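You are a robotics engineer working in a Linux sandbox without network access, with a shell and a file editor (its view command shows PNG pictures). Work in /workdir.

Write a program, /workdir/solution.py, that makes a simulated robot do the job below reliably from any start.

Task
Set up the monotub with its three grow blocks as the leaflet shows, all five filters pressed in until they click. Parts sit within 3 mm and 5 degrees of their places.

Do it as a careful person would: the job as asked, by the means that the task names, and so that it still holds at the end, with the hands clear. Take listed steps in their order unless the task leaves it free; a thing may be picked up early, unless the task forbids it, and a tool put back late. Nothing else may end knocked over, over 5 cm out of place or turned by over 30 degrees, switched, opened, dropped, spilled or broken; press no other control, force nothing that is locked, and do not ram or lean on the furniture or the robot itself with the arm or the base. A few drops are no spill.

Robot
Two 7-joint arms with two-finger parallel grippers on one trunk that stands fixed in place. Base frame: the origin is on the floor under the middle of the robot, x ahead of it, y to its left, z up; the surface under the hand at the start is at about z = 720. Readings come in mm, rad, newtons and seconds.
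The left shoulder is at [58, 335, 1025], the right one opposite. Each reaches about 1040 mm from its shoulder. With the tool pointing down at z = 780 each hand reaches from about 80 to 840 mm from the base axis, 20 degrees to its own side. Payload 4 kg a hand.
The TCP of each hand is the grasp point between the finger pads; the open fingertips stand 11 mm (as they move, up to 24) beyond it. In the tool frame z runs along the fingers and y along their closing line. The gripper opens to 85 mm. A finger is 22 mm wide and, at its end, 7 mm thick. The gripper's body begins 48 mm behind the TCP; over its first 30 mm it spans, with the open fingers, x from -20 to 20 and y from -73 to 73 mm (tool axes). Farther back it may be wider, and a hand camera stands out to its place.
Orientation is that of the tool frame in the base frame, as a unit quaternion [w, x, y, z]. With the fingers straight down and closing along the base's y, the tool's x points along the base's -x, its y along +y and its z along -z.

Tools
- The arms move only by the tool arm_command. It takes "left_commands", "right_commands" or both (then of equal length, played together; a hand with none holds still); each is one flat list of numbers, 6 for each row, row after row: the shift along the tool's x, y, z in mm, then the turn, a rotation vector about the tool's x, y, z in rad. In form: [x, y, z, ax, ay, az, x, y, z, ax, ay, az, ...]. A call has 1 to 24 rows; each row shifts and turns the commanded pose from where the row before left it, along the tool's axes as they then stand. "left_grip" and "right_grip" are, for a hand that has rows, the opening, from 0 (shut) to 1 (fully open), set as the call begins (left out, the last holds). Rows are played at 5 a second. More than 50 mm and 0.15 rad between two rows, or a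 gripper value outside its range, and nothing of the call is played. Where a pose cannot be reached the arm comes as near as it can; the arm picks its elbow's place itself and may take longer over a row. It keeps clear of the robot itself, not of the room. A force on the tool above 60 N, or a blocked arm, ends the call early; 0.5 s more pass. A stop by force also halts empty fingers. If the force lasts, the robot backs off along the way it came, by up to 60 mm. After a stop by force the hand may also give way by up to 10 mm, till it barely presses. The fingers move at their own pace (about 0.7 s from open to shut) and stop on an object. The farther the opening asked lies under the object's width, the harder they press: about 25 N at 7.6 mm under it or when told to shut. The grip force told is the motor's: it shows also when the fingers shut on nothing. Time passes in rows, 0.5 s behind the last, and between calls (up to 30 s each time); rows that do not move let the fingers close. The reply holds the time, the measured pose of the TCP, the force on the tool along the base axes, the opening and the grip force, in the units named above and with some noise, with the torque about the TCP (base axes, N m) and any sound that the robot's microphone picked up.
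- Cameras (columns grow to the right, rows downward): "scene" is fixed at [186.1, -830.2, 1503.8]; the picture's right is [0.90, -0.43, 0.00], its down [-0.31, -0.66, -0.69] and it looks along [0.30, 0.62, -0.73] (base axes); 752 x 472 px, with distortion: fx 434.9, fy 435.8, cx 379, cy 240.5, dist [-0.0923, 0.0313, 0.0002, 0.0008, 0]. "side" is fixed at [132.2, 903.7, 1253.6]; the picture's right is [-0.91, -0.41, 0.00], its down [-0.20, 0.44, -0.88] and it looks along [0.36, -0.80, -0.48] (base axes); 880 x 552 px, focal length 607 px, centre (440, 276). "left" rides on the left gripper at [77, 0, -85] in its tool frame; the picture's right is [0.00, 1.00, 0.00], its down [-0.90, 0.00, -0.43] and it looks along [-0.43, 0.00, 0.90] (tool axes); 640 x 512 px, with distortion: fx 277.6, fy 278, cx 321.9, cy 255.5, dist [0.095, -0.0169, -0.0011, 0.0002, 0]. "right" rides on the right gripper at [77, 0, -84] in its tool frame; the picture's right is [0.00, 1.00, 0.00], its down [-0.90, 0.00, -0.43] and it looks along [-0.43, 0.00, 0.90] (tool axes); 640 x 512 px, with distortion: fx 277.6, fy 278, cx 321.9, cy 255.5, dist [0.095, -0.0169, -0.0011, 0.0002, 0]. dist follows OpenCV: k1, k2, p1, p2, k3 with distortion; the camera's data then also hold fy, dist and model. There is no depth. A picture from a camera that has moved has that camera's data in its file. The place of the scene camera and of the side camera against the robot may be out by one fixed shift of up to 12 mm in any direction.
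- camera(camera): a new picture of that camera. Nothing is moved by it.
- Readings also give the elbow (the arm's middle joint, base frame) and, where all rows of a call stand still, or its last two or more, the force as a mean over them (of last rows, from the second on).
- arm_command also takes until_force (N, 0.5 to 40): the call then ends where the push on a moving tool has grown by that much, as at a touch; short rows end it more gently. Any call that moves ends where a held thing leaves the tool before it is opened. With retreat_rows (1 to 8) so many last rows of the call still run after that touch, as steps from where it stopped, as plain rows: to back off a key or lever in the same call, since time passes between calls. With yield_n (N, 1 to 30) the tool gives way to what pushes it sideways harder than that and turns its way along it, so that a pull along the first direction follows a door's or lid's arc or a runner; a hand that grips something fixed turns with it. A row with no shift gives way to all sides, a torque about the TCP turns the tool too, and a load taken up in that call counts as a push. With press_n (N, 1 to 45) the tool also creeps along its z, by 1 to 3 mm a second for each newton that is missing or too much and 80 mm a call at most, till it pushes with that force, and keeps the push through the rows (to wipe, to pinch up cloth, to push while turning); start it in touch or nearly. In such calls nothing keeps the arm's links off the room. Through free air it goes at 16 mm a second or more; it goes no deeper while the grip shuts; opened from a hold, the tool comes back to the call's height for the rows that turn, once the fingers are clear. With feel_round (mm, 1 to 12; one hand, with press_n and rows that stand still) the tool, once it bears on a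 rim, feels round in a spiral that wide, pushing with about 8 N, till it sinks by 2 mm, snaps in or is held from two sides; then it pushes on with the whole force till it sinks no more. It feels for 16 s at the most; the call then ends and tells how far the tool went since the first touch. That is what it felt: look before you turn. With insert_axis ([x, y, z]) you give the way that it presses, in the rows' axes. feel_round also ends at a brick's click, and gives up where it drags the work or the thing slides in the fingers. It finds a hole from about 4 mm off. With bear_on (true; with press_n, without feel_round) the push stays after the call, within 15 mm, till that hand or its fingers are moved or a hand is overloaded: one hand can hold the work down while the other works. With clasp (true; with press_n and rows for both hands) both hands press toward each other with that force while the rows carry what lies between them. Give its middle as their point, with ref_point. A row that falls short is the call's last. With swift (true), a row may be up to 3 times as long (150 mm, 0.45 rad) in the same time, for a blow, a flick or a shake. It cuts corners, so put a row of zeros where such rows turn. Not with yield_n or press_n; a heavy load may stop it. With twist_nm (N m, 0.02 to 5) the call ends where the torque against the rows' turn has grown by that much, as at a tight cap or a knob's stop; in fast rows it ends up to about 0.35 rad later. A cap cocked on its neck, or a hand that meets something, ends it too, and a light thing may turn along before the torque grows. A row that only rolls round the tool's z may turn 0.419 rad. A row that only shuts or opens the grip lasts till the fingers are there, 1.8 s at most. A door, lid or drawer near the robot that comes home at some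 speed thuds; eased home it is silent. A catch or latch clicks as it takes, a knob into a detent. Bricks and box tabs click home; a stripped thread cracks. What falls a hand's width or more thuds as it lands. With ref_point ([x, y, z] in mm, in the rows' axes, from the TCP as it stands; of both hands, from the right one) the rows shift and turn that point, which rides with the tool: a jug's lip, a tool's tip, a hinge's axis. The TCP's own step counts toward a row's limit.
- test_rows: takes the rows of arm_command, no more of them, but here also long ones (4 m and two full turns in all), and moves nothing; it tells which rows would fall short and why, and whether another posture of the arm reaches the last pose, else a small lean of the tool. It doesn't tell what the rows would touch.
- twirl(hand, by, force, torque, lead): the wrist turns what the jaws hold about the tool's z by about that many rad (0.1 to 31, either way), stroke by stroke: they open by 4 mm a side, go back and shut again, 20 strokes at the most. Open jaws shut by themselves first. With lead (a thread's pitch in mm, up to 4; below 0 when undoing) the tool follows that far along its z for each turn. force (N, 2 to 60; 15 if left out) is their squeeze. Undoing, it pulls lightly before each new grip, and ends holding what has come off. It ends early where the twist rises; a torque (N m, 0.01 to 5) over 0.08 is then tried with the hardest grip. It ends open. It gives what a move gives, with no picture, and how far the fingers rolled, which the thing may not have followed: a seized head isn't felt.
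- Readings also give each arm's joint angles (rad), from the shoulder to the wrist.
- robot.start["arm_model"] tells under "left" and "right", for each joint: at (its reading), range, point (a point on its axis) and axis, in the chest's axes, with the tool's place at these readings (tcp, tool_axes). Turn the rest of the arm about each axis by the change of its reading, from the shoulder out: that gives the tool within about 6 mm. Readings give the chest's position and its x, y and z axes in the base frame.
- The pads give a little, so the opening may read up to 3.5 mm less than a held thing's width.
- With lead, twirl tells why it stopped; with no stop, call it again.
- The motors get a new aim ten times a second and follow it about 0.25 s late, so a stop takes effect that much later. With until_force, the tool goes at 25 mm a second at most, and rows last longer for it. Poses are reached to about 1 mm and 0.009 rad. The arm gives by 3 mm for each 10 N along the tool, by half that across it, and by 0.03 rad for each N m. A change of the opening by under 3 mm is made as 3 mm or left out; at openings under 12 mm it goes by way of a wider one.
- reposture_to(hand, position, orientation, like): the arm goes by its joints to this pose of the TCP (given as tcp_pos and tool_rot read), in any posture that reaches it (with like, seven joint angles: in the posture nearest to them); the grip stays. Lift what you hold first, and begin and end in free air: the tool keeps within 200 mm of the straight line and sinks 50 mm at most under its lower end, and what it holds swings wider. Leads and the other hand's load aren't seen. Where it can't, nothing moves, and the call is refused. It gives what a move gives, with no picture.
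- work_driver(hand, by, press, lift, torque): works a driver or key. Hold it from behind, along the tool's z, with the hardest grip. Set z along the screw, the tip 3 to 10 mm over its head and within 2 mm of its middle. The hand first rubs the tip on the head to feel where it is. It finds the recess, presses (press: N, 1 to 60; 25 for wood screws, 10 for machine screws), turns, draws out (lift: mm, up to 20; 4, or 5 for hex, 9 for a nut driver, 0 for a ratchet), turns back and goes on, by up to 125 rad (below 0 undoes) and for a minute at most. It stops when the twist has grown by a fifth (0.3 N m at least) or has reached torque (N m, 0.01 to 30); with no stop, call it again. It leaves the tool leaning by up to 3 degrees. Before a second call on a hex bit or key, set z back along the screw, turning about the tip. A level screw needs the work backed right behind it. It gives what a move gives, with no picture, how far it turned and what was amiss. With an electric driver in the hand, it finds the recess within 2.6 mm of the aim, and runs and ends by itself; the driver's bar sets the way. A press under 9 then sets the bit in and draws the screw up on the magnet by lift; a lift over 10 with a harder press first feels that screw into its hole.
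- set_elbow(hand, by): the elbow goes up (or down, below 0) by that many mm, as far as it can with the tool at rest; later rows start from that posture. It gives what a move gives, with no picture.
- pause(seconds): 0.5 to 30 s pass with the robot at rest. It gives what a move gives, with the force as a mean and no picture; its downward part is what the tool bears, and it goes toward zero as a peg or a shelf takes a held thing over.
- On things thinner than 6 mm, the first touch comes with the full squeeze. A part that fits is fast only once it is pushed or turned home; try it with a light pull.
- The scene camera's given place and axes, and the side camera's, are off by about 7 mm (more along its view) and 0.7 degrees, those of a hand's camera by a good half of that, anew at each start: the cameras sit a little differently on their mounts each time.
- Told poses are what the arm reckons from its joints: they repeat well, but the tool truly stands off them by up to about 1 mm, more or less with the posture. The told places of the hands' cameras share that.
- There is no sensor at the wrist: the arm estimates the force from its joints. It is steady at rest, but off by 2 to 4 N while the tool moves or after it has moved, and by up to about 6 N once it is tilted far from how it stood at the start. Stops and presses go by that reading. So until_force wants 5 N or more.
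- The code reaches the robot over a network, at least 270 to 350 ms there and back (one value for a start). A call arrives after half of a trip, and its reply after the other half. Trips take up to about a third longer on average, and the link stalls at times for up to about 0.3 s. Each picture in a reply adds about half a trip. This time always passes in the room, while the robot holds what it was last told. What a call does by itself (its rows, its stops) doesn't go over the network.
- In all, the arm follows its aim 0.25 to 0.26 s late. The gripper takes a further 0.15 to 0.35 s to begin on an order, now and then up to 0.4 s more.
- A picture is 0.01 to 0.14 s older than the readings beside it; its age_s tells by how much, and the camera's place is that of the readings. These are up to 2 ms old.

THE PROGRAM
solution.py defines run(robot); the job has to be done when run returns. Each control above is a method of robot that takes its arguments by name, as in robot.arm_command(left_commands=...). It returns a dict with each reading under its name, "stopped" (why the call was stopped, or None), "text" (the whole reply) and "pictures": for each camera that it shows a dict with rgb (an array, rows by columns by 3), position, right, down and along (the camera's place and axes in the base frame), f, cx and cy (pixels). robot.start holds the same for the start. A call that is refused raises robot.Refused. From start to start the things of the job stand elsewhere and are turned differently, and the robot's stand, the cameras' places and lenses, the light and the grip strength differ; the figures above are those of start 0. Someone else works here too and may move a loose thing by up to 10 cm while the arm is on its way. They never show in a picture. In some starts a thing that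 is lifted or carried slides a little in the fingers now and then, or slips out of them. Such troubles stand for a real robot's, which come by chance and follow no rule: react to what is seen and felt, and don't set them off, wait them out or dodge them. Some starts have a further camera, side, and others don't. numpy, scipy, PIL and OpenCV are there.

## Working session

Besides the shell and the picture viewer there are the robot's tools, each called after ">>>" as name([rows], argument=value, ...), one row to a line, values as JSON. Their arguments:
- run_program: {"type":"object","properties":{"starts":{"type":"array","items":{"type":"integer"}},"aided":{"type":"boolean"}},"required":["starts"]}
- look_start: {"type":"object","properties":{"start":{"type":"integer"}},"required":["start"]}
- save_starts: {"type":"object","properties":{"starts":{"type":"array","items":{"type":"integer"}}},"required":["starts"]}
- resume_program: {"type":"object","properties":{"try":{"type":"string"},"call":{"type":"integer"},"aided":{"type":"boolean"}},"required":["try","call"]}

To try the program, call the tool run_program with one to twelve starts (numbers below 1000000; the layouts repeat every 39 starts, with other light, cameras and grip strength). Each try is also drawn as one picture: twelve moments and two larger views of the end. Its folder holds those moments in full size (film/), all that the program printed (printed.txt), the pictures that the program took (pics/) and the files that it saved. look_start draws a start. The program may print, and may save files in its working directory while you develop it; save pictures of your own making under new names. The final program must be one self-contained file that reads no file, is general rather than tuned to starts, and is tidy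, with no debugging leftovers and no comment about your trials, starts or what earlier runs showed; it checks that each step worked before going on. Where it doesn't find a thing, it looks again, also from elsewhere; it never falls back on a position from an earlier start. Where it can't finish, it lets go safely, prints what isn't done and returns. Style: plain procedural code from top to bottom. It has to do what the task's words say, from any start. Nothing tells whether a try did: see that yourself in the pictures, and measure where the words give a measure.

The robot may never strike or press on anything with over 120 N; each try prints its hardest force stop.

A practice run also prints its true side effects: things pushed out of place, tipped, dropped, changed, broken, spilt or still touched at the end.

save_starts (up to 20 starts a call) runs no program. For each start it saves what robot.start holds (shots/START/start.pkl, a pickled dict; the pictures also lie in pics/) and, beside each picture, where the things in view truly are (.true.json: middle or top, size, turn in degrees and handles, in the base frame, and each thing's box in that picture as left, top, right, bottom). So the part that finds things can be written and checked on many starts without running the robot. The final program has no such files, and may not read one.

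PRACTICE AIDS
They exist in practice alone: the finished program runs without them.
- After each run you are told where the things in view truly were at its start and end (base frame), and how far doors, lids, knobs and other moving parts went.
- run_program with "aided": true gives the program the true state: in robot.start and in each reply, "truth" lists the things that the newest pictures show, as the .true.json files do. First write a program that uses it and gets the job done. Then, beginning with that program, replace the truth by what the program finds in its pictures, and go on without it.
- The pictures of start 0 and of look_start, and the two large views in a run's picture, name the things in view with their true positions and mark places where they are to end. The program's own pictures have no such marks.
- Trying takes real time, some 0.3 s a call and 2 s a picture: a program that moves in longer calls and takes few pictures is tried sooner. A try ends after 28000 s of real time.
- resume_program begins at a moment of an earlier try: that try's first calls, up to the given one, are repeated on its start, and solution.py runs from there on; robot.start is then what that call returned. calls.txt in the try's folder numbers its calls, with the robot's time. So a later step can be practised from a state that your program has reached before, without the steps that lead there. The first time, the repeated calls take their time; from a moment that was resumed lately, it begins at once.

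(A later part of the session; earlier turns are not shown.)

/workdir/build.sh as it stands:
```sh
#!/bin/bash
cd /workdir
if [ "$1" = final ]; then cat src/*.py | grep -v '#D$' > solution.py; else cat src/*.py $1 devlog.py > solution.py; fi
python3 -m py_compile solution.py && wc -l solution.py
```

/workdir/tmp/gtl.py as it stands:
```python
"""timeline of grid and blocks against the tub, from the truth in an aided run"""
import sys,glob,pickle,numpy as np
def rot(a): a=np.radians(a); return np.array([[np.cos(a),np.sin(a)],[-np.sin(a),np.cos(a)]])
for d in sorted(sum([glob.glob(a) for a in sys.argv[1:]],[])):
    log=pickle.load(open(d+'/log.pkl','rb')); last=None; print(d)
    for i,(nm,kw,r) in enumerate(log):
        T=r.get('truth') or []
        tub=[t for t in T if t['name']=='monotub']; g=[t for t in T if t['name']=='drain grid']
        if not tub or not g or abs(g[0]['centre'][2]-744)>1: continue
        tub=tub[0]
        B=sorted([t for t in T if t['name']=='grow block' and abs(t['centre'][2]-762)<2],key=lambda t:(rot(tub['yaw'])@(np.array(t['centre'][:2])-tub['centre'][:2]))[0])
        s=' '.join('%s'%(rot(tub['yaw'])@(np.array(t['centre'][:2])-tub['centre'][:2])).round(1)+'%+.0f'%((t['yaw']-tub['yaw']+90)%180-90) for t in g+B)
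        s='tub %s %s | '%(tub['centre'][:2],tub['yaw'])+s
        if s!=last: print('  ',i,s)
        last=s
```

>>> run_program(starts=[279,280,281,282,283,284,285,286,287,288], aided=true)

```text
start 279: the program ran to its end; ended at 934 s after 465 calls; force stops 0; side effects: none; picture: runs/046_start279/film.png
truly, at the start (base frame, mm): monotub middle [550.0, 50.0, 785.0], turned -90.0 degrees; drain grid middle [789.0, 406.0, 740.0], turned 117.0 degrees; grow block middle [504.0, 639.0, 750.0], turned -158.0 degrees; grow block middle [522.0, 511.0, 750.0], turned -90.0 degrees; grow block middle [514.0, 414.0, 750.0], turned -76.0 degrees; monotub lid middle [731.0, -269.0, 740.0], turned -91.0 degrees; humidity gauge middle [747.0, -21.0, 733.0], turned -6.0 degrees; mist nozzle middle [455.0, -136.0, 742.0], turned 140.0 degrees; air fan middle [523.0, -309.0, 732.0], turned -145.0 degrees; vent filter middle [485.0, 329.0, 738.0], turned -3.0 degrees; vent filter middle [556.0, 312.0, 738.0], turned -47.0 degrees; vent filter middle [517.0, -233.0, 738.0], turned -17.0 degrees; vent filter middle [527.0, -167.0, 738.0], turned -14.0 degrees; fan filter middle [437.0, -259.0, 729.0], turned 67.0 degrees
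truly, at the end (base frame, mm): monotub middle [550.0, 50.0, 785.0], turned -90.0 degrees; drain grid middle [551.0, 50.0, 744.0], turned 90.0 degrees; grow block middle [551.0, -32.0, 762.0], turned 90.0 degrees; grow block middle [550.0, 50.0, 762.0], turned -90.0 degrees; monotub lid middle [550.0, 51.0, 860.0], turned -90.0 degrees; humidity gauge middle [592.0, 140.0, 859.0], turned -50.0 degrees; mist nozzle middle [500.0, 139.0, 867.0], turned 125.0 degrees; air fan middle [550.0, -33.0, 866.0], turned -90.0 degrees; vent filter middle [506.0, 208.0, 812.0], turned 18.0 degrees; vent filter middle [596.0, 208.0, 812.0], turned 179.0 degrees; vent filter middle [505.0, -107.0, 812.0], turned 2.0 degrees; vent filter middle [595.0, -108.0, 812.0], turned 2.0 degrees; fan filter middle [550.0, -33.0, 881.0], turned 127.0 degrees
The monotub is set up.
cpu 128.4 calls 465

start 280: the program ran to its end; ended at 889 s after 430 calls; force stops 0; side effects: none; picture: runs/046_start280/film.png
truly, at the start (base frame, mm): monotub middle [488.0, -102.0, 785.0], turned 116.0 degrees; drain grid middle [639.0, 295.0, 740.0], turned 133.0 degrees; grow block middle [372.0, 427.0, 750.0], turned -91.0 degrees; grow block middle [359.0, 316.0, 750.0], turned -96.0 degrees; grow block middle [366.0, 222.0, 750.0], turned -90.0 degrees; monotub lid middle [578.0, -446.0, 740.0], turned -89.0 degrees; humidity gauge middle [442.0, -717.0, 733.0], turned -45.0 degrees; mist nozzle middle [314.0, -307.0, 742.0], turned -86.0 degrees; air fan middle [405.0, -493.0, 732.0], turned 75.0 degrees; vent filter middle [326.0, 132.0, 738.0], turned -43.0 degrees; vent filter middle [419.0, 123.0, 738.0], turned -21.0 degrees; vent filter middle [354.0, -375.0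, 738.0], turned -31.0 degrees; vent filter middle [411.0, -318.0, 738.0], turned -58.0 degrees; fan filter middle [302.0, -448.0, 729.0], turned -60.0 degrees
truly, at the end (base frame, mm): monotub middle [488.0, -103.0, 785.0], turned 116.0 degrees; drain grid middle [488.0, -103.0, 744.0], turned 116.0 degrees; grow block middle [452.0, -28.0, 762.0], turned -64.0 degrees; grow block middle [523.0, -176.0, 762.0], turned -64.0 degrees; grow block middle [487.0, -104.0, 762.0], turned -64.0 degrees; monotub lid middle [489.0, -102.0, 860.0], turned -64.0 degrees; humidity gauge middle [488.0, -4.0, 859.0], turned 160.0 degrees; mist nozzle middle [405.0, -44.0, 867.0], turned 46.0 degrees; air fan middle [527.0, -179.0, 866.0], turned 26.0 degrees; vent filter middle [378.0, 19.0, 812.0], turned -157.0 degrees; vent filter middle [459.0, 59.0, 812.0], turned 26.0 degrees; vent filter middle [517.0, -264.0, 812.0], turned -155.0 degrees; vent filter middle [598.0, -224.0, 812.0], turned 29.0 degrees; fan filter middle [527.0, -179.0, 881.0], turned -125.0 degrees
The monotub is set up.
cpu 115.3 calls 430

start 281: the program ran to its end; ended at 1311 s after 588 calls; force stops 0; side effects: none; picture: runs/046_start281/film.png
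truly, at the start (base frame, mm): monotub middle [594.0, 55.0, 785.0], turned -138.0 degrees; drain grid middle [716.0, 473.0, 740.0], turned -128.0 degrees; grow block middle [444.0, 627.0, 750.0], turned 48.0 degrees; grow block middle [430.0, 488.0, 750.0], turned -106.0 degrees; grow block middle [368.0, 379.0, 750.0], turned -86.0 degrees; monotub lid middle [661.0, -298.0, 740.0], turned -88.0 degrees; humidity gauge middle [374.0, -324.0, 733.0], turned -131.0 degrees; mist nozzle middle [463.0, -573.0, 742.0], turned -159.0 degrees; air fan middle [362.0, -490.0, 732.0], turned -166.0 degrees; vent filter middle [386.0, 282.0, 738.0], turned -44.0 degrees; vent filter middle [486.0, 271.0, 738.0], turned -14.0 degrees; vent filter middle [386.0, -219.0, 738.0], turned -3.0 degrees; vent filter middle [492.0, -175.0, 738.0], turned -54.0 degrees; fan filter middle [362.0, -114.0, 729.0], turned -30.0 degrees; leaflet middle [890.0, -222.0, 853.0], turned -92.0 degrees
truly, at the end (base frame, mm): monotub middle [596.0, 59.0, 785.0], turned -138.0 degrees; drain grid middle [596.0, 57.0, 744.0], turned -138.0 degrees; grow block middle [535.0, 2.0, 762.0], turned 42.0 degrees; grow block middle [656.0, 113.0, 762.0], turned -138.0 degrees; grow block middle [596.0, 58.0, 762.0], turned -138.0 degrees; monotub lid middle [596.0, 59.0, 860.0], turned -137.0 degrees; humidity gauge middle [690.0, 89.0, 859.0], turned 165.0 degrees; mist nozzle middle [627.0, 156.0, 867.0], turned -36.0 degrees; air fan middle [533.0, 1.0, 866.0], turned -137.0 degrees; vent filter middle [683.0, 198.0, 812.0], turned -47.0 degrees; vent filter middle [743.0, 132.0, 812.0], turned -46.0 degrees; vent filter middle [449.0, -14.0, 812.0], turned 132.0 degrees; vent filter middle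 [510.0, -81.0, 812.0], turned -47.0 degrees; fan filter middle [533.0, 1.0, 881.0], turned 53.0 degrees
Looking again, as the grow block slipped out of the fingers.
Looking again, as the mist nozzle slipped out of the fingers.
Looking again, as the fan slipped out of the fingers.
The monotub is set up.
cpu 218.0 calls 588

start 282: the program ran to its end; ended at 1024 s after 496 calls; force stops 0; side effects: none; picture: runs/046_start282/film.png
truly, at the start (base frame, mm): monotub middle [500.0, -100.0, 785.0], turned -90.0 degrees; drain grid middle [732.0, 231.0, 740.0], turned 171.0 degrees; grow block middle [557.0, 496.0, 750.0], turned -102.0 degrees; grow block middle [472.0, 376.0, 750.0], turned -99.0 degrees; grow block middle [451.0, 247.0, 750.0], turned -101.0 degrees; monotub lid middle [682.0, -449.0, 740.0], turned -89.0 degrees; humidity gauge middle [448.0, -423.0, 733.0], turned -157.0 degrees; mist nozzle middle [521.0, -300.0, 742.0], turned 148.0 degrees; air fan middle [527.0, -459.0, 732.0], turned -95.0 degrees; vent filter middle [519.0, 92.0, 738.0], turned -38.0 degrees; vent filter middle [435.0, 78.0, 738.0], turned -25.0 degrees; vent filter middle [410.0, -328.0, 738.0], turned -29.0 degrees; vent filter middle [521.0, -377.0, 738.0], turned -26.0 degrees; fan filter middle [517.0, -620.0, 729.0], turned -92.0 degrees
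truly, at the end (base frame, mm): monotub middle [502.0, -97.0, 785.0], turned -90.0 degrees; drain grid middle [502.0, -97.0, 744.0], turned 90.0 degrees; grow block middle [503.0, -180.0, 762.0], turned -90.0 degrees; grow block middle [502.0, -16.0, 762.0], turned -90.0 degrees; grow block middle [502.0, -98.0, 762.0], turned -90.0 degrees; monotub lid middle [504.0, -96.0, 860.0], turned -90.0 degrees; humidity gauge middle [546.0, -8.0, 859.0], turned -144.0 degrees; mist nozzle middle [454.0, -8.0, 867.0], turned -33.0 degrees; air fan middle [504.0, -182.0, 866.0], turned 90.0 degrees; vent filter middle [547.0, 61.0, 812.0], turned 1.0 degrees; vent filter middle [457.0, 60.0, 812.0], turned 0.0 degrees; vent filter middle [457.0, -255.0, 812.0], turned 180.0 degrees; vent filter middle [547.0, -255.0, 812.0], turned 178.0 degrees; fan filter middle [504.0, -182.0, 881.0], turned 125.0 degrees
Looking again, as the grow block slipped out of the fingers.
The monotub is set up.
cpu 142.6 calls 496

start 283: the program ran to its end; ended at 938 s after 449 calls; force stops 0; side effects: none; picture: runs/046_start283/film.png
truly, at the start (base frame, mm): monotub middle [450.0, 50.0, 785.0], turned -90.0 degrees; drain grid middle [764.0, 197.0, 740.0], turned -118.0 degrees; grow block middle [396.0, 599.0, 750.0], turned -101.0 degrees; grow block middle [495.0, 464.0, 750.0], turned -92.0 degrees; grow block middle [432.0, 374.0, 750.0], turned -86.0 degrees; monotub lid middle [631.0, -288.0, 740.0], turned -88.0 degrees; humidity gauge middle [423.0, -144.0, 733.0], turned -88.0 degrees; mist nozzle middle [588.0, -526.0, 742.0], turned 13.0 degrees; air fan middle [374.0, -314.0, 732.0], turned -6.0 degrees; vent filter middle [365.0, 293.0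, 738.0], turned -11.0 degrees; vent filter middle [531.0, 271.0, 738.0], turned -7.0 degrees; vent filter middle [380.0, -215.0, 738.0], turned -45.0 degrees; vent filter middle [485.0, -193.0, 738.0], turned -22.0 degrees; fan filter middle [450.0, -271.0, 729.0], turned -86.0 degrees
truly, at the end (base frame, mm): monotub middle [451.0, 47.0, 785.0], turned -90.0 degrees; drain grid middle [450.0, 47.0, 744.0], turned -90.0 degrees; grow block middle [451.0, 129.0, 762.0], turned -90.0 degrees; grow block middle [451.0, -36.0, 762.0], turned -90.0 degrees; grow block middle [451.0, 46.0, 762.0], turned -90.0 degrees; monotub lid middle [452.0, 48.0, 860.0], turned -90.0 degrees; humidity gauge middle [493.0, 136.0, 859.0], turned -119.0 degrees; mist nozzle middle [402.0, 136.0, 867.0], turned 45.0 degrees; air fan middle [452.0, -37.0, 866.0], turned 1.0 degrees; vent filter middle [405.0, 205.0, 812.0], turned 1.0 degrees; vent filter middle [495.0, 205.0, 812.0], turned 11.0 degrees; fan filter middle [452.0, -37.0, 881.0], turned -80.0 degrees
The monotub is set up.
cpu 139.8 calls 449

start 284: the program ran to its end; ended at 994 s after 492 calls; force stops 0; side effects: none; picture: runs/046_start284/film.png
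truly, at the start (base frame, mm): monotub middle [577.0, -108.0, 785.0], turned 103.0 degrees; drain grid middle [662.0, 368.0, 740.0], turned 120.0 degrees; grow block middle [359.0, 491.0, 750.0], turned -158.0 degrees; grow block middle [417.0, 313.0, 750.0], turned 90.0 degrees; grow block middle [397.0, 219.0, 750.0], turned -92.0 degrees; monotub lid middle [635.0, -489.0, 740.0], turned -92.0 degrees; humidity gauge middle [338.0, -447.0, 733.0], turned 79.0 degrees; mist nozzle middle [350.0, -281.0, 742.0], turned 17.0 degrees; air fan middle [399.0, -649.0, 732.0], turned -48.0 degrees; vent filter middle [420.0, 108.0, 738.0], turned -42.0 degrees; vent filter middle [585.0, 143.0, 738.0], turned -53.0 degrees; vent filter middle [354.0, -337.0, 738.0], turned -37.0 degrees; vent filter middle [438.0, -332.0, 738.0], turned -27.0 degrees; fan filter middle [461.0, -439.0, 729.0], turned 162.0 degrees
truly, at the end (base frame, mm): monotub middle [579.0, -109.0, 785.0], turned 103.0 degrees; drain grid middle [579.0, -109.0, 744.0], turned 103.0 degrees; grow block middle [560.0, -28.0, 762.0], turned 103.0 degrees; grow block middle [597.0, -190.0, 762.0], turned 104.0 degrees; grow block middle [578.0, -109.0, 762.0], turned -77.0 degrees; monotub lid middle [578.0, -108.0, 860.0], turned -77.0 degrees; humidity gauge middle [599.0, -13.0, 859.0], turned 169.0 degrees; mist nozzle middle [509.0, -34.0, 867.0], turned 114.0 degrees; air fan middle [597.0, -191.0, 866.0], turned 13.0 degrees; vent filter middle [498.0, 34.0, 812.0], turned 17.0 degrees; vent filter middle [586.0, 55.0, 812.0], turned -167.0 degrees; vent filter middle [572.0, -273.0, 812.0], turned -167.0 degrees; vent filter middle [660.0, -252.0, 812.0], turned 17.0 degrees; fan filter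 middle [597.0, -191.0, 881.0], turned -133.0 degrees
Looking again, as the grow block slipped out of the fingers.
The monotub is set up.
cpu 151.0 calls 492

start 285: the program ran to its end; ended at 928 s after 460 calls; force stops 0; side effects: none; picture: runs/046_start285/film.png
truly, at the start (base frame, mm): monotub middle [490.0, -13.0, 785.0], turned 87.0 degrees; drain grid middle [801.0, 252.0, 740.0], turned -98.0 degrees; grow block middle [413.0, 541.0, 750.0], turned -168.0 degrees; grow block middle [458.0, 417.0, 750.0], turned -96.0 degrees; grow block middle [502.0, 318.0, 750.0], turned -84.0 degrees; monotub lid middle [689.0, -446.0, 740.0], turned -89.0 degrees; humidity gauge middle [664.0, -181.0, 733.0], turned -1.0 degrees; mist nozzle middle [477.0, -198.0, 742.0], turned 99.0 degrees; air fan middle [479.0, -532.0, 732.0], turned 57.0 degrees; vent filter middle [553.0, 185.0, 738.0], turned -37.0 degrees; vent filter middle [430.0, 201.0, 738.0], turned 6.0 degrees; vent filter middle [414.0, -224.0, 738.0], turned 7.0 degrees; vent filter middle [569.0, -254.0, 738.0], turned -54.0 degrees; fan filter middle [438.0, -339.0, 729.0], turned 79.0 degrees
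truly, at the end (base frame, mm): monotub middle [492.0, -9.0, 785.0], turned 87.0 degrees; drain grid middle [492.0, -9.0, 744.0], turned -93.0 degrees; grow block middle [488.0, -90.0, 762.0], turned 87.0 degrees; grow block middle [496.0, 74.0, 762.0], turned -93.0 degrees; grow block middle [492.0, -9.0, 762.0], turned -93.0 degrees; monotub lid middle [493.0, -8.0, 860.0], turned -93.0 degrees; humidity gauge middle [540.0, 78.0, 859.0], turned 67.0 degrees; mist nozzle middle [447.0, 82.0, 867.0], turned 140.0 degrees; air fan middle [488.0, -93.0, 866.0], turned 177.0 degrees; vent filter middle [545.0, 147.0, 812.0], turned 164.0 degrees; vent filter middle [455.0, 151.0, 812.0], turned -2.0 degrees; vent filter middle [439.0, -164.0, 812.0], turned -2.0 degrees; vent filter middle [529.0, -169.0, 812.0], turned 174.0 degrees; fan filter middle [488.0, -93.0, 881.0], turned -101.0 degrees
The monotub is set up.
cpu 137.6 calls 460

start 286: the program ran to its end; ended at 931 s after 452 calls; force stops 0; side effects: none; picture: runs/046_start286/film.png
truly, at the start (base frame, mm): monotub middle [588.0, 6.0, 785.0], turned 39.0 degrees; drain grid middle [755.0, 333.0, 740.0], turned -12.0 degrees; grow block middle [462.0, 526.0, 750.0], turned -20.0 degrees; grow block middle [445.0, 381.0, 750.0], turned -99.0 degrees; grow block middle [461.0, 280.0, 750.0], turned -85.0 degrees; monotub lid middle [690.0, -390.0, 740.0], turned -91.0 degrees; humidity gauge middle [416.0, -385.0, 733.0], turned -37.0 degrees; mist nozzle middle [450.0, -575.0, 742.0], turned -169.0 degrees; air fan middle [491.0, -212.0, 732.0], turned -24.0 degrees; vent filter middle [473.0, 210.0, 738.0], turned -28.0 degrees; vent filter middle [527.0, 204.0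, 738.0], turned -28.0 degrees; vent filter middle [410.0, -225.0, 738.0], turned -42.0 degrees; vent filter middle [498.0, -320.0, 738.0], turned -7.0 degrees; fan filter middle [517.0, -429.0, 729.0], turned -105.0 degrees
truly, at the end (base frame, mm): monotub middle [591.0, 11.0, 785.0], turned 40.0 degrees; drain grid middle [592.0, 12.0, 744.0], turned -140.0 degrees; grow block middle [528.0, -41.0, 762.0], turned -139.0 degrees; grow block middle [655.0, 65.0, 762.0], turned -140.0 degrees; grow block middle [591.0, 12.0, 762.0], turned -139.0 degrees; monotub lid middle [591.0, 11.0, 860.0], turned -140.0 degrees; humidity gauge middle [686.0, 36.0, 859.0], turned -60.0 degrees; mist nozzle middle [627.0, 106.0, 867.0], turned -36.0 degrees; air fan middle [526.0, -43.0, 866.0], turned 130.0 degrees; vent filter middle [441.0, -57.0, 812.0], turned -50.0 degrees; vent filter middle [682.0, 148.0, 812.0], turned -49.0 degrees; vent filter middle [740.0, 80.0, 812.0], turned -50.0 degrees; vent filter middle [499.0, -125.0, 812.0], turned -49.0 degrees; fan filter middle [526.0, -43.0, 881.0], turned -67.0 degrees
The monotub is set up.
cpu 118.9 calls 452

start 287: the program ran to its end; ended at 935 s after 443 calls; force stops 0; side effects: none; picture: runs/046_start287/film.png
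truly, at the start (base frame, mm): monotub middle [530.0, 33.0, 785.0], turned 34.0 degrees; drain grid middle [776.0, 402.0, 740.0], turned 163.0 degrees; grow block middle [460.0, 599.0, 750.0], turned 69.0 degrees; grow block middle [500.0, 437.0, 750.0], turned -76.0 degrees; grow block middle [469.0, 329.0, 750.0], turned -96.0 degrees; monotub lid middle [707.0, -353.0, 740.0], turned -91.0 degrees; humidity gauge middle [460.0, -191.0, 733.0], turned -163.0 degrees; mist nozzle middle [509.0, -624.0, 742.0], turned 44.0 degrees; air fan middle [464.0, -502.0, 732.0], turned 162.0 degrees; vent filter middle [450.0, 248.0, 738.0], turned -15.0 degrees; vent filter middle [575.0, 250.0, 738.0], turned -20.0 degrees; vent filter middle [520.0, -300.0, 738.0], turned -34.0 degrees; vent filter middle [533.0, -197.0, 738.0], turned -50.0 degrees; fan filter middle [433.0, -326.0, 729.0], turned -121.0 degrees
truly, at the end (base frame, mm): monotub middle [529.0, 36.0, 785.0], turned 34.0 degrees; drain grid middle [530.0, 36.0, 744.0], turned 35.0 degrees; grow block middle [461.0, -12.0, 762.0], turned 35.0 degrees; grow block middle [597.0, 82.0, 762.0], turned -146.0 degrees; grow block middle [529.0, 35.0, 762.0], turned -146.0 degrees; monotub lid middle [529.0, 36.0, 860.0], turned 35.0 degrees; humidity gauge middle [432.0, 20.0, 859.0], turned -114.0 degrees; mist nozzle middle [485.0, -55.0, 867.0], turned 49.0 degrees; air fan middle [599.0, 83.0, 866.0], turned -55.0 degrees; vent filter middle [634.0, 162.0, 812.0], turned -55.0 degrees; vent filter middle [685.0, 88.0, 812.0], turned -53.0 degrees; vent filter middle [373.0, -16.0, 812.0], turned 124.0 degrees; vent filter middle [424.0, -91.0, 812.0], turned 124.0 degrees; fan filter middle [599.0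, 83.0, 881.0], turned -12.0 degrees
The monotub is set up.
cpu 117.5 calls 443

start 288: the program ran to its end; ended at 884 s after 438 calls; force stops 0; side effects: none; picture: runs/046_start288/film.png
truly, at the start (base frame, mm): monotub middle [454.0, -75.0, 785.0], turned -102.0 degrees; drain grid middle [682.0, 282.0, 740.0], turned -115.0 degrees; grow block middle [400.0, 496.0, 750.0], turned 118.0 degrees; grow block middle [439.0, 305.0, 750.0], turned -9.0 degrees; grow block middle [343.0, 215.0, 750.0], turned -180.0 degrees; monotub lid middle [644.0, -426.0, 740.0], turned -90.0 degrees; humidity gauge middle [347.0, -592.0, 733.0], turned 171.0 degrees; mist nozzle middle [406.0, -490.0, 742.0], turned 135.0 degrees; air fan middle [450.0, -390.0, 732.0], turned -83.0 degrees; vent filter middle [480.0, 125.0, 738.0], turned -48.0 degrees; vent filter middle [442.0, 196.0, 738.0], turned -1.0 degrees; vent filter middle [383.0, -288.0, 738.0], turned -46.0 degrees; vent filter middle [476.0, -302.0, 738.0], turned -46.0 degrees; fan filter middle [347.0, -379.0, 729.0], turned 148.0 degrees
truly, at the end (base frame, mm): monotub middle [454.0, -74.0, 785.0], turned -102.0 degrees; drain grid middle [453.0, -73.0, 744.0], turned -102.0 degrees; grow block middle [436.0, -155.0, 762.0], turned 78.0 degrees; grow block middle [470.0, 7.0, 762.0], turned -103.0 degrees; grow block middle [453.0, -74.0, 762.0], turned -102.0 degrees; monotub lid middle [454.0, -75.0, 860.0], turned -102.0 degrees; humidity gauge middle [514.0, 3.0, 859.0], turned 40.0 degrees; mist nozzle middle [424.0, 21.0, 867.0], turned -177.0 degrees; air fan middle [436.0, -158.0, 866.0], turned 78.0 degrees; vent filter middle [531.0, 71.0, 812.0], turned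 157.0 degrees; vent filter middle [443.0, 89.0, 812.0], turned 167.0 degrees; vent filter middle [377.0, -220.0, 812.0], turned 168.0 degrees; vent filter middle [465.0, -238.0, 812.0], turned -11.0 degrees; fan filter middle [436.0, -158.0, 881.0], turned -147.0 degrees
The monotub is set up.
cpu 128.7 calls 438
```

```bash
cd /workdir && export OPENBLAS_NUM_THREADS=1 && python3 tmp/judge.py 'runs/046*'; for d in runs/046_start279 runs/046_start283; do python3 tmp/gtl.py $d | tail -2 | cut -c1-160; done
```

```text
046_start279 takes 13 rises 0 stops 0 | G1.0 B1.1 B1.1 B0.0 V1.0 V1.0 V1.0 V0.0 L1.0 N0.0 H1.0 F1.0 C1.0
046_start280 takes 14 rises 2 stops 1 | G0.0 B0.9 B1.6 B1.4 V0.4 V0.3 V0.8 V1.3 L1.4 N1.0 H0.5 F1.0 C1.0
046_start281 takes 18 rises 5 stops 1 | G2.0 B1.8 B1.8 B1.0 V0.3 V0.9 V0.9 V1.6 L0.0 N0.8 H1.2 F0.8 C0.8
      ['83:SETBACK the grow block slipped out of the fingers', '382:SETBACK the mist nozzle slipped out of the fingers', '500:SETBACK the fan slipped out of the fingers']
046_start282 takes 14 rises 3 stops 2 | G0.0 B1.1 B1.5 B1.0 V0.0 V1.0 V0.0 V0.0 L2.2 N0.0 H0.0 F1.0 C1.0
      ['110:SETBACK the grow block slipped out of the fingers']
046_start283 takes 13 rises 0 stops 1 | G1.0 B0.5 B0.5 B1.0 V1.0 V1.0 V0.0 V0.0 L1.4 N0.0 H1.0 F0.0 C0.0
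046_start284 takes 15 rises 4 stops 0 | G0.0 B0.8 B0.8 B1.0 V1.8 V1.3 V1.3 V1.8 L1.4 N0.7 H0.2 F0.2 C0.2
      ['117:SETBACK the grow block slipped out of the fingers']
046_start285 takes 14 rises 1 stops 3 | G0.0 B1.4 B0.7 B0.0 V0.6 V0.4 V0.5 V0.4 L1.4 N0.8 H0.6 F0.6 C0.6
046_start286 takes 13 rises 2 stops 0 | G1.4 B1.0 B1.3 B1.0 V0.9 V1.5 V2.1 V0.1 L0.0 N0.7 H0.8 F0.6 C0.6
046_start287 takes 13 rises 4 stops 0 | G1.0 B1.9 B0.4 B1.0 V0.9 V1.0 V1.0 V1.6 L0.0 N0.7 H0.8 F1.8 C1.8
046_start288 takes 14 rises 1 stops 0 | G1.4 B0.9 B1.2 B1.0 V0.2 V0.9 V0.8 V0.2 L1.0 N0.8 H0.9 F0.4 C0.4
   449 tub [550.0, 50.0] -90.0 | [0. 1.]+0 [-83.   1.]+0 [0. 0.]+0 [82.  1.]+0
   465 tub [550.0, 50.0] -90.0 | [0. 1.]+0 [0. 0.]+0 [82.  1.]+0
   292 tub [450.0, 47.0] -90.0 | [0. 0.]+0 [-82.   1.]+0 [1. 1.]+0 [83.  1.]+0
   435 tub [451.0, 47.0] -90.0 | [-0. -1.]+0 [-82.   0.]+0 [ 1. -0.]+0 [83. -0.]+0
```

View /workdir/runs/046_start283/film.png

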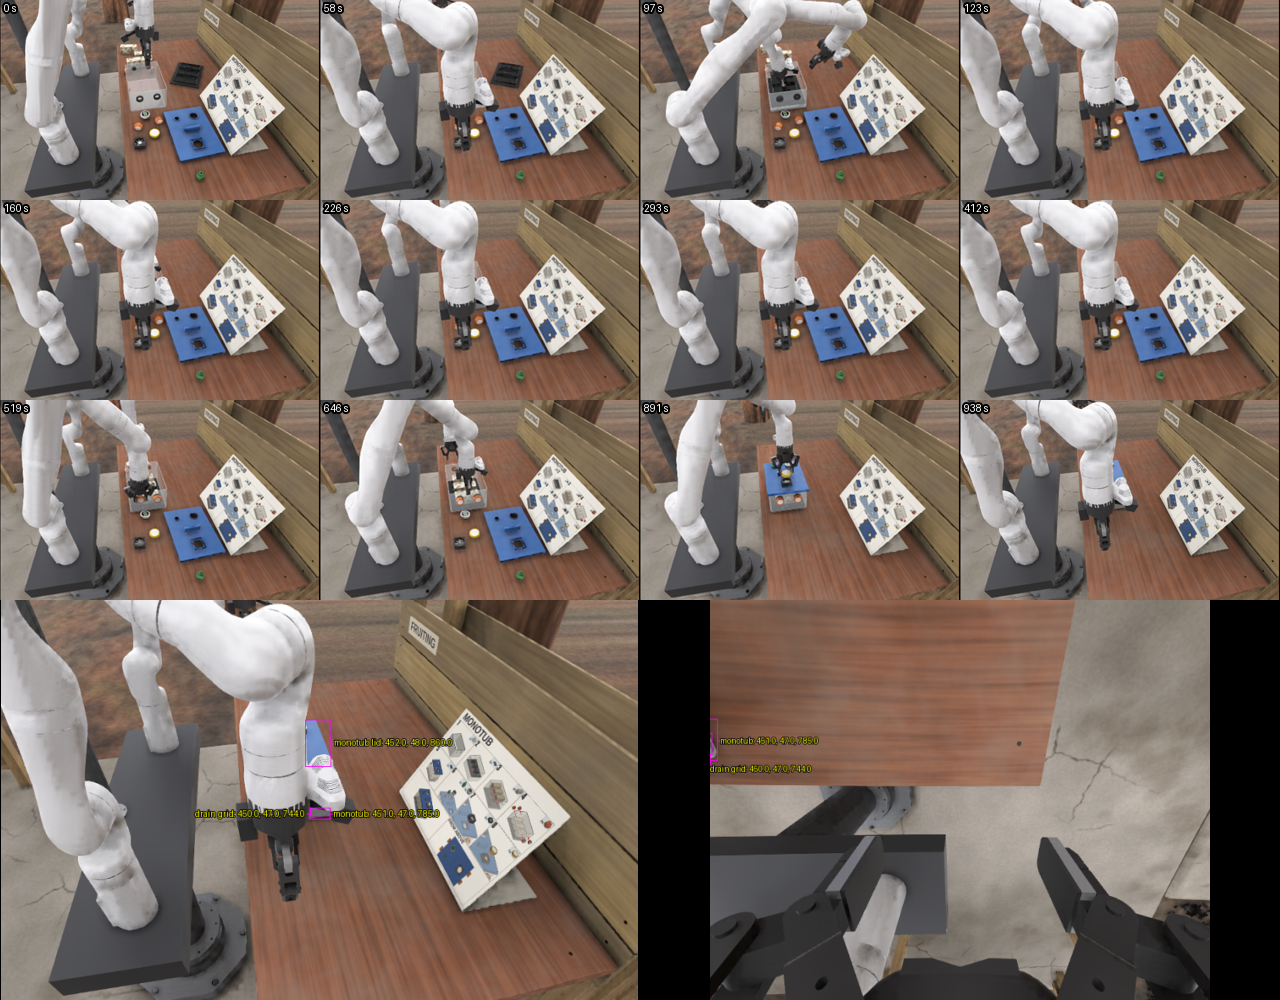

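```bash
cd /workdir && ./build.sh final && awk 'length>120' solution.py; python3 tmp/unused.py; grep -n -E 'note\(|show\(|truth|open\(|pickle|#D|print\(' solution.py; sed -n 1,330p solution.py
```

```text
2031 solution.py
unused top-level ['run']
dup []
candidates unused local ['score']
1949:            print(f'Looking again, as {setback}.')
2028:        print(f'Stopping, as {setback}.')
2031:    print('Not in place: ' + ', '.join(undone) + '.' if undone else 'The monotub is set up.')
"""Sets up the monotub with two arms, guided by the two hand cameras.

The parts are found by their colours and measured by fitting models of their edges to the pictures.
For each step of the leaflet a grip is planned, the part is taken, measured in the fingers, brought
to its seat and checked there. After a setback the table is looked over again and the step retried.

Lengths are in mm and angles in degrees. A pose is a 4 x 4 matrix, in the base frame unless said
otherwise. Each part has its own frame in the middle of its underside, with z up as it sits in the
finished kit.
"""
from functools import lru_cache
from itertools import chain, islice, product
from types import SimpleNamespace as Record

import cv2
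import numpy as np
from numpy.linalg import inv, norm
from scipy.spatial import ConvexHull
from scipy.spatial.transform import Rotation

TABLE = 720.0
HANDS = ('left', 'right')
OTHER = {'left': 'right', 'right': 'left'}
SIDE = {'left': 1, 'right': -1}
SHOULDER = {hand: np.array([58.0, 335.0 * SIDE[hand], 1025.0]) for hand in HANDS}
UPPER_ARM, FOREARM, WRIST_TO_TCP = 421.0, 314.0, 309.0
NEAREST, FARTHEST = 256.0, 726.0    # shoulder to wrist
OPEN = 85.0
UP = np.array([0.0, 0.0, 1.0])

BOT = Record()    # the robot and its latest readings
KIT = Record()    # what is known of the things on the table


class Setback(Exception):
    """A step did not go as it should."""


def expect(condition, otherwise):
    if not condition:
        raise Setback(otherwise)


# ---------------------------------------------------------------- poses

def at(x=0.0, y=0.0, z=0.0):
    pose = np.eye(4)
    pose[:3, 3] = x, y, z
    return pose


def turn(vector):
    pose = np.eye(4)
    pose[:3, :3] = cv2.Rodrigues(np.radians(np.array(vector, float)))[0]
    return pose


def rx(angle):
    return turn([angle, 0, 0])


def ry(angle):
    return turn([0, angle, 0])


def rz(angle):
    return turn([0, 0, angle])


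def about(point, rotation):
    return at(*point) @ rotation @ at(*-np.array(point))


def shifted(pose, shift):
    return at(*shift) @ pose


def raised(pose, height):
    return at(z=height) @ pose


def carry(pose, points):
    return np.asarray(points, float) @ pose[:3, :3].T + pose[:3, 3]


def unit(vectors):
    return vectors / np.maximum(norm(vectors, axis=-1, keepdims=True), 1e-9)


def angle_of(cosine):
    return np.degrees(np.arccos(np.clip(cosine, -1, 1)))


def apart(a, b):
    """The distance and the angle between two poses."""
    return norm(a[:3, 3] - b[:3, 3]), angle_of((np.trace(a[:3, :3].T @ b[:3, :3]) - 1) / 2)


def heading(vector):
    return np.degrees(np.arctan2(vector[1], vector[0]))


def tilt_of(pose):
    return angle_of(pose[2, 2])


def halfway(a, b):
    """The mean of two poses that differ by a shift and a turn about their z."""
    change = inv(a) @ b
    return a @ at(*change[:3, 3] / 2) @ rz(heading(change[:3, 0]) / 2)


def pointing(yaw, pitch=0.0, roll=0.0):
    """The tool pointing down. At yaw 0 its camera is on the robot's side; pitch raises the camera."""
    return rz(yaw) @ ry(pitch) @ rx(roll) @ ry(180)


def way_out(tool, slant=0.0):
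    """A way up that runs along the finger pads: the steepest one, or one at a slant to that."""
    return turn(slant * tool[:3, 1])[:3, :3] @ unit(UP - tool[:3, 1] * tool[2, 1])


# ---------------------------------------------------------------- moving the arms

def wrist_of(pose):
    return pose[:3, 3] - WRIST_TO_TCP * pose[:3, 2]


def elbow_of(hand, pose):
    """Where the elbow is with the tool at a pose, if it is as high as it can be."""
    line = wrist_of(pose) - SHOULDER[hand]
    along = min((UPPER_ARM ** 2 - FOREARM ** 2 + line @ line) / (2 * norm(line)), UPPER_ARM)
    upward = unit(UP - unit(line) * unit(line)[2])
    return SHOULDER[hand] + along * unit(line) + np.sqrt(UPPER_ARM ** 2 - along ** 2) * upward


def tool_angles(hand, pose, twist=0.0):
    """Yaw, pitch and roll of the tool, the yaw counted through the range of the last joint."""
    level = (pose @ ry(180))[:3, :3]
    middle = heading(wrist_of(pose) - SHOULDER[hand]) + SIDE[hand] * (180 - twist)
    yaw = middle + (heading(level[:, 0]) - middle + 180) % 360 - 180
    return np.array([yaw, -np.degrees(np.arcsin(level[2, 0])), heading(level[2, :0:-1])])


def within_reach(hand, pose):
    """The pose, drawn in level toward the shoulder if the arm is too short for it."""
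    line = wrist_of(pose) - SHOULDER[hand]
    excess = norm(line[:2]) - np.sqrt(max((FARTHEST + 6) ** 2 - line[2] ** 2, 1))
    return at(*(-max(excess, 0) * unit(line[:2]))) @ pose


def path_through(hand, poses, step):
    """Poses a step apart that lead from where the hand is through the given ones."""
    path = [BOT.tool[hand]]
    twist = np.degrees(BOT.reply[hand + '_joint angles'][6])
    place, angles = path[0][:3, 3], tool_angles(hand, path[0], twist)
    for pose in poses:
        shift, swing = pose[:3, 3] - place, tool_angles(hand, pose) - angles
        if apart(pose, path[-1])[1] < 10 and abs(swing[0]) > 180:
            swing[0] -= 360 * np.sign(swing[0])
        count = int(max(norm(shift) / step, np.abs(swing).sum() / 8)) + 1
        path += [within_reach(hand, at(*(place + share * shift)) @ pointing(*(angles + share * swing)))
                 for share in np.arange(1, count + 1) / count]
        place, angles = pose[:3, 3], angles + swing
    return path


def rows_along(path):
    steps = [inv(a) @ b for a, b in zip(path, path[1:])]
    return [[*step[:3, 3], *Rotation.from_matrix(step[:3, :3]).as_rotvec()] for step in steps]


def keep(reply):
    BOT.reply = reply
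    BOT.heard += str(reply.get('heard') or '')
    for hand in HANDS:
        w, x, y, z = reply[hand + '_tool_rot']
        BOT.tool[hand] = at(*reply[hand + '_tcp_pos'])
        BOT.tool[hand][:3, :3] = Rotation.from_quat([x, y, z, w]).as_matrix()


def width_of(hand):
    return BOT.reply[hand + '_grip_width']


def force_on(hand):
    return np.array(BOT.reply[hand + '_contact_force'])


def send(rows, rest, opening=None, **options):
    """Sends rows for each hand named, and then some that stand still. Tells whether they ran to their end."""
    count = max(len(some) for some in rows.values()) + rest
    if opening is not None:
        options.update({hand + '_grip': float(np.clip(opening / OPEN, 0, 1)) for hand in rows})
    for first in range(0, count, 24):
        for hand, some in rows.items():
            some = (some + [[0.0] * 6] * count)[first:min(first + 24, count)]
            options[hand + '_commands'] = [float(value) for row in some for value in row]
        try:
            keep(BOT.robot.arm_command(**options))
        except BOT.robot.Refused as refusal:
            raise Setback(f'a move was refused: {refusal}')
        if BOT.reply['stopped']:
            return False
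    return True


def move(ways, step=40.0, rest=1, **options):
    """Moves each hand named in ways through its poses. Tells whether the move ran to its end."""
    return send({hand: rows_along(path_through(hand, poses, step)) for hand, poses in ways.items()}, rest, **options)


def nudge(shifts):
    """Shifts the aim of each hand named in shifts, also where it bears on something."""
    send({hand: [[*(shift @ BOT.tool[hand][:3, :3]), 0, 0, 0]] for hand, shift in shifts.items()}, 1)


def set_grip(hand, opening):
    """Opens or shuts a hand where it is. Returns the opening that it comes to."""
    send({hand: []}, 3, opening)
    return width_of(hand)


def viewpoint(place, yaw, pitch):
    """The tool pose that puts the hand's camera at a place."""
    return at(*place) @ pointing(yaw, pitch) @ at(-77, 0, 85)


# ---------------------------------------------------------------- shapes
# An outline is a set of points with their outward normals. An edge is a set of samples, each a
# point, a tangent and the normals of the two faces that meet there; it shows in a picture where
# just one of the two faces the camera. A solid is convex and given by its bounding planes.

TOP, UNDER, OUTER, INNER, NONE = (0, 1), (0, -1), (1, 0), (-1, 0), (0, 0)    # (outward, up)


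def spokes(count, phase=0.0):
    angle = (np.arange(count) + phase) * 2 * np.pi / count
    return np.c_[np.cos(angle), np.sin(angle)]


def spread(half, spacing):
    count = max(int(2 * half / spacing), 1)
    return ((np.arange(count) + 0.5) / count * 2 - 1) * half


def circle(count=40):
    return np.zeros((count, 2)), spokes(count)


def sides(normals, distances, halves, spacing):
    pairs = [(normal * distance + normal[::-1] * [-along, along], normal)
             for normal, distance, half in zip(normals, distances, halves) for along in spread(half, spacing)]
    return np.array(pairs).swapaxes(0, 1)


def rectangle(x, y, corner, spacing):
    return sides(spokes(4), [x, y] * 2, [y - corner, x - corner] * 2, spacing)


def loop(outline, grow, z, face, other=NONE):
    """The edge that runs along an outline, grown outward, at height z."""
    points, normals = outline
    outward = np.c_[normals, np.zeros(len(points))]
    return np.stack([np.c_[points + grow * normals, np.full(len(points), z)], np.cross(UP, outward),
                     outward * face[0] + UP * face[1], outward * other[0] + UP * other[1]], axis=1)


def flanks(radius, low, high, count=40, corner=(0, 0)):
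    """The upright edges of a cylinder, a regular prism or a box with round corners."""
    samples = []
    for before, between, after in zip(spokes(count), spokes(count, 0.5), spokes(count, 1)):
        for z in spread((high - low) / 2, 3 + (high - low) / 12) + (high + low) / 2:
            samples.append([[*(np.sign(between) * corner + radius * between), z], UP, [*before, 0], [*after, 0]])
    return np.array(samples, float)


def profile(outline, corners):
    """The outer edges of a body whose section runs through corners (outward, up), bottom first."""
    way = unit(np.diff(np.array(corners, float), axis=0))
    faces = way[:, ::-1] * [1, -1]
    return [loop(outline, *corners[k], faces[k - 1], faces[k]) for k in range(1, len(way))
            if faces[k - 1] @ way[k] < 0]


def moved_edges(pose, edges):
    edges = edges @ pose[:3, :3].T
    edges[:, 0] += pose[:3, 3]
    return edges


def moved_solids(pose, solids):
    return np.asarray(solids) @ inv(pose)


def prism(corners, low, high):
    """An upright solid on a convex polygon whose corners run anticlockwise."""
    corners = np.array(corners, float)
    normals = unit(np.roll(corners, -1, axis=0) - corners)[:, ::-1] * [1, -1]
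    walls = np.c_[normals, np.zeros(len(corners)), -(normals * corners).sum(axis=1)]
    return np.resize(np.r_[walls, [[0, 0, 1, -high], [0, 0, -1, low]]], (14, 4))


def box(x, y, low, high, middle=(0, 0)):
    return prism(np.array([(x, y), (-x, y), (-x, -y), (x, -y)]) + middle, low, high)


def drum(radius, low, high, middle=(0, 0), count=12):
    return prism(spokes(count, 0.5) * radius / np.cos(np.pi / count) + middle, low, high)


def distances(points, solids):
    """How far each point lies outside the nearest of the solids; below 0 inside one."""
    return (solids[..., :3] @ points.T + solids[..., 3:]).max(axis=1).min(axis=0, initial=1e3)


def shadows(solids):
    """The solids together with all that lies under them."""
    return np.where(solids[..., 2:3] < -0.1, (0, 0, 0, -1e3), solids)


def screened(points, eye, solids):
    """Which points the solids hide from the eye."""
    at_point = solids[..., :3] @ points.T + solids[..., 3:] + 1.3
    change = (solids[..., :3] @ eye + solids[..., 3] + 1.3)[..., None] - at_point
    share = -at_point / np.where(change == 0, 1e-9, change)
    enters = np.where(change < 0, share, 0).max(axis=1, initial=0)
    leaves = np.where(change >= 0, share, 1).min(axis=1, initial=1)
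    return (enters < leaves).any(axis=0)
```

```bash
cd /workdir && grep -n -A22 '^def candidates' src/*.py | grep -n score
```

```text
18:src/c_vision.py-192-    scores = np.zeros((len(yaws), len(xs) - 2 * size, len(ys) - 2 * size), np.float32)
19:src/c_vision.py-193-    for score, yaw in zip(scores, yaws):
```

```bash
cd /workdir && grep -n '#' solution.py | grep -v -- '-----' | cut -c1-170
```

```text
27:NEAREST, FARTHEST = 256.0, 726.0    # shoulder to wrist
31:BOT = Record()    # the robot and its latest readings
32:KIT = Record()    # what is known of the things on the table
230:# An outline is a set of points with their outward normals. An edge is a set of samples, each a
231:# point, a tangent and the normals of the two faces that meet there; it shows in a picture where
232:# just one of the two faces the camera. A solid is convex and given by its bounding planes.
234:TOP, UNDER, OUTER, INNER, NONE = (0, 1), (0, -1), (1, 0), (-1, 0), (0, 0)    # (outward, up)
365:# The bright strips on the sides of the two open finger pads, in the tool frame.
371:# Besides its edges and solids a kind of part has patches: the colour, the heights and the plan of
372:# what a picture shows of it. Its likenesses are the turns that leave it as it is, and its period is
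373:# the least of them about its z. A fit that bears out a greater share of its edges than sure is trusted.
506:WOOD = np.array([140.0, 99.0, 80.0])    # the table's colour, which sets the white balance
804:# A thing has a kind and a pose. It counts as placed once it belongs to the tub and moves with it.
805:# The play of a fit is given along and about three axes: those of the base, or of the tool for GRIPPED.
807:WHOLE_TABLE = (620, -40), (400, 820)    # its middle, and how far it reaches from there
998:# Each way of doing a thing has a cost, which is infinite where it cannot be done.
999:# A grip is a pose of the tool on a part, with the part's width between the pads.
1052:# The leans in which a fallen part may be let go: first those from which it tips upright.
1057:EXIT = 45    # how far a tool is drawn out from a grip before it goes straight up
1058:NEARLY = 17    # how far before its seat a vent filter is lined up
1879:    slack = {GRID.name: 1.9, BLOCK.name: 2.5, LID.name: 2.2}.get(kind.name, 4)    # the others are held by their holes
```

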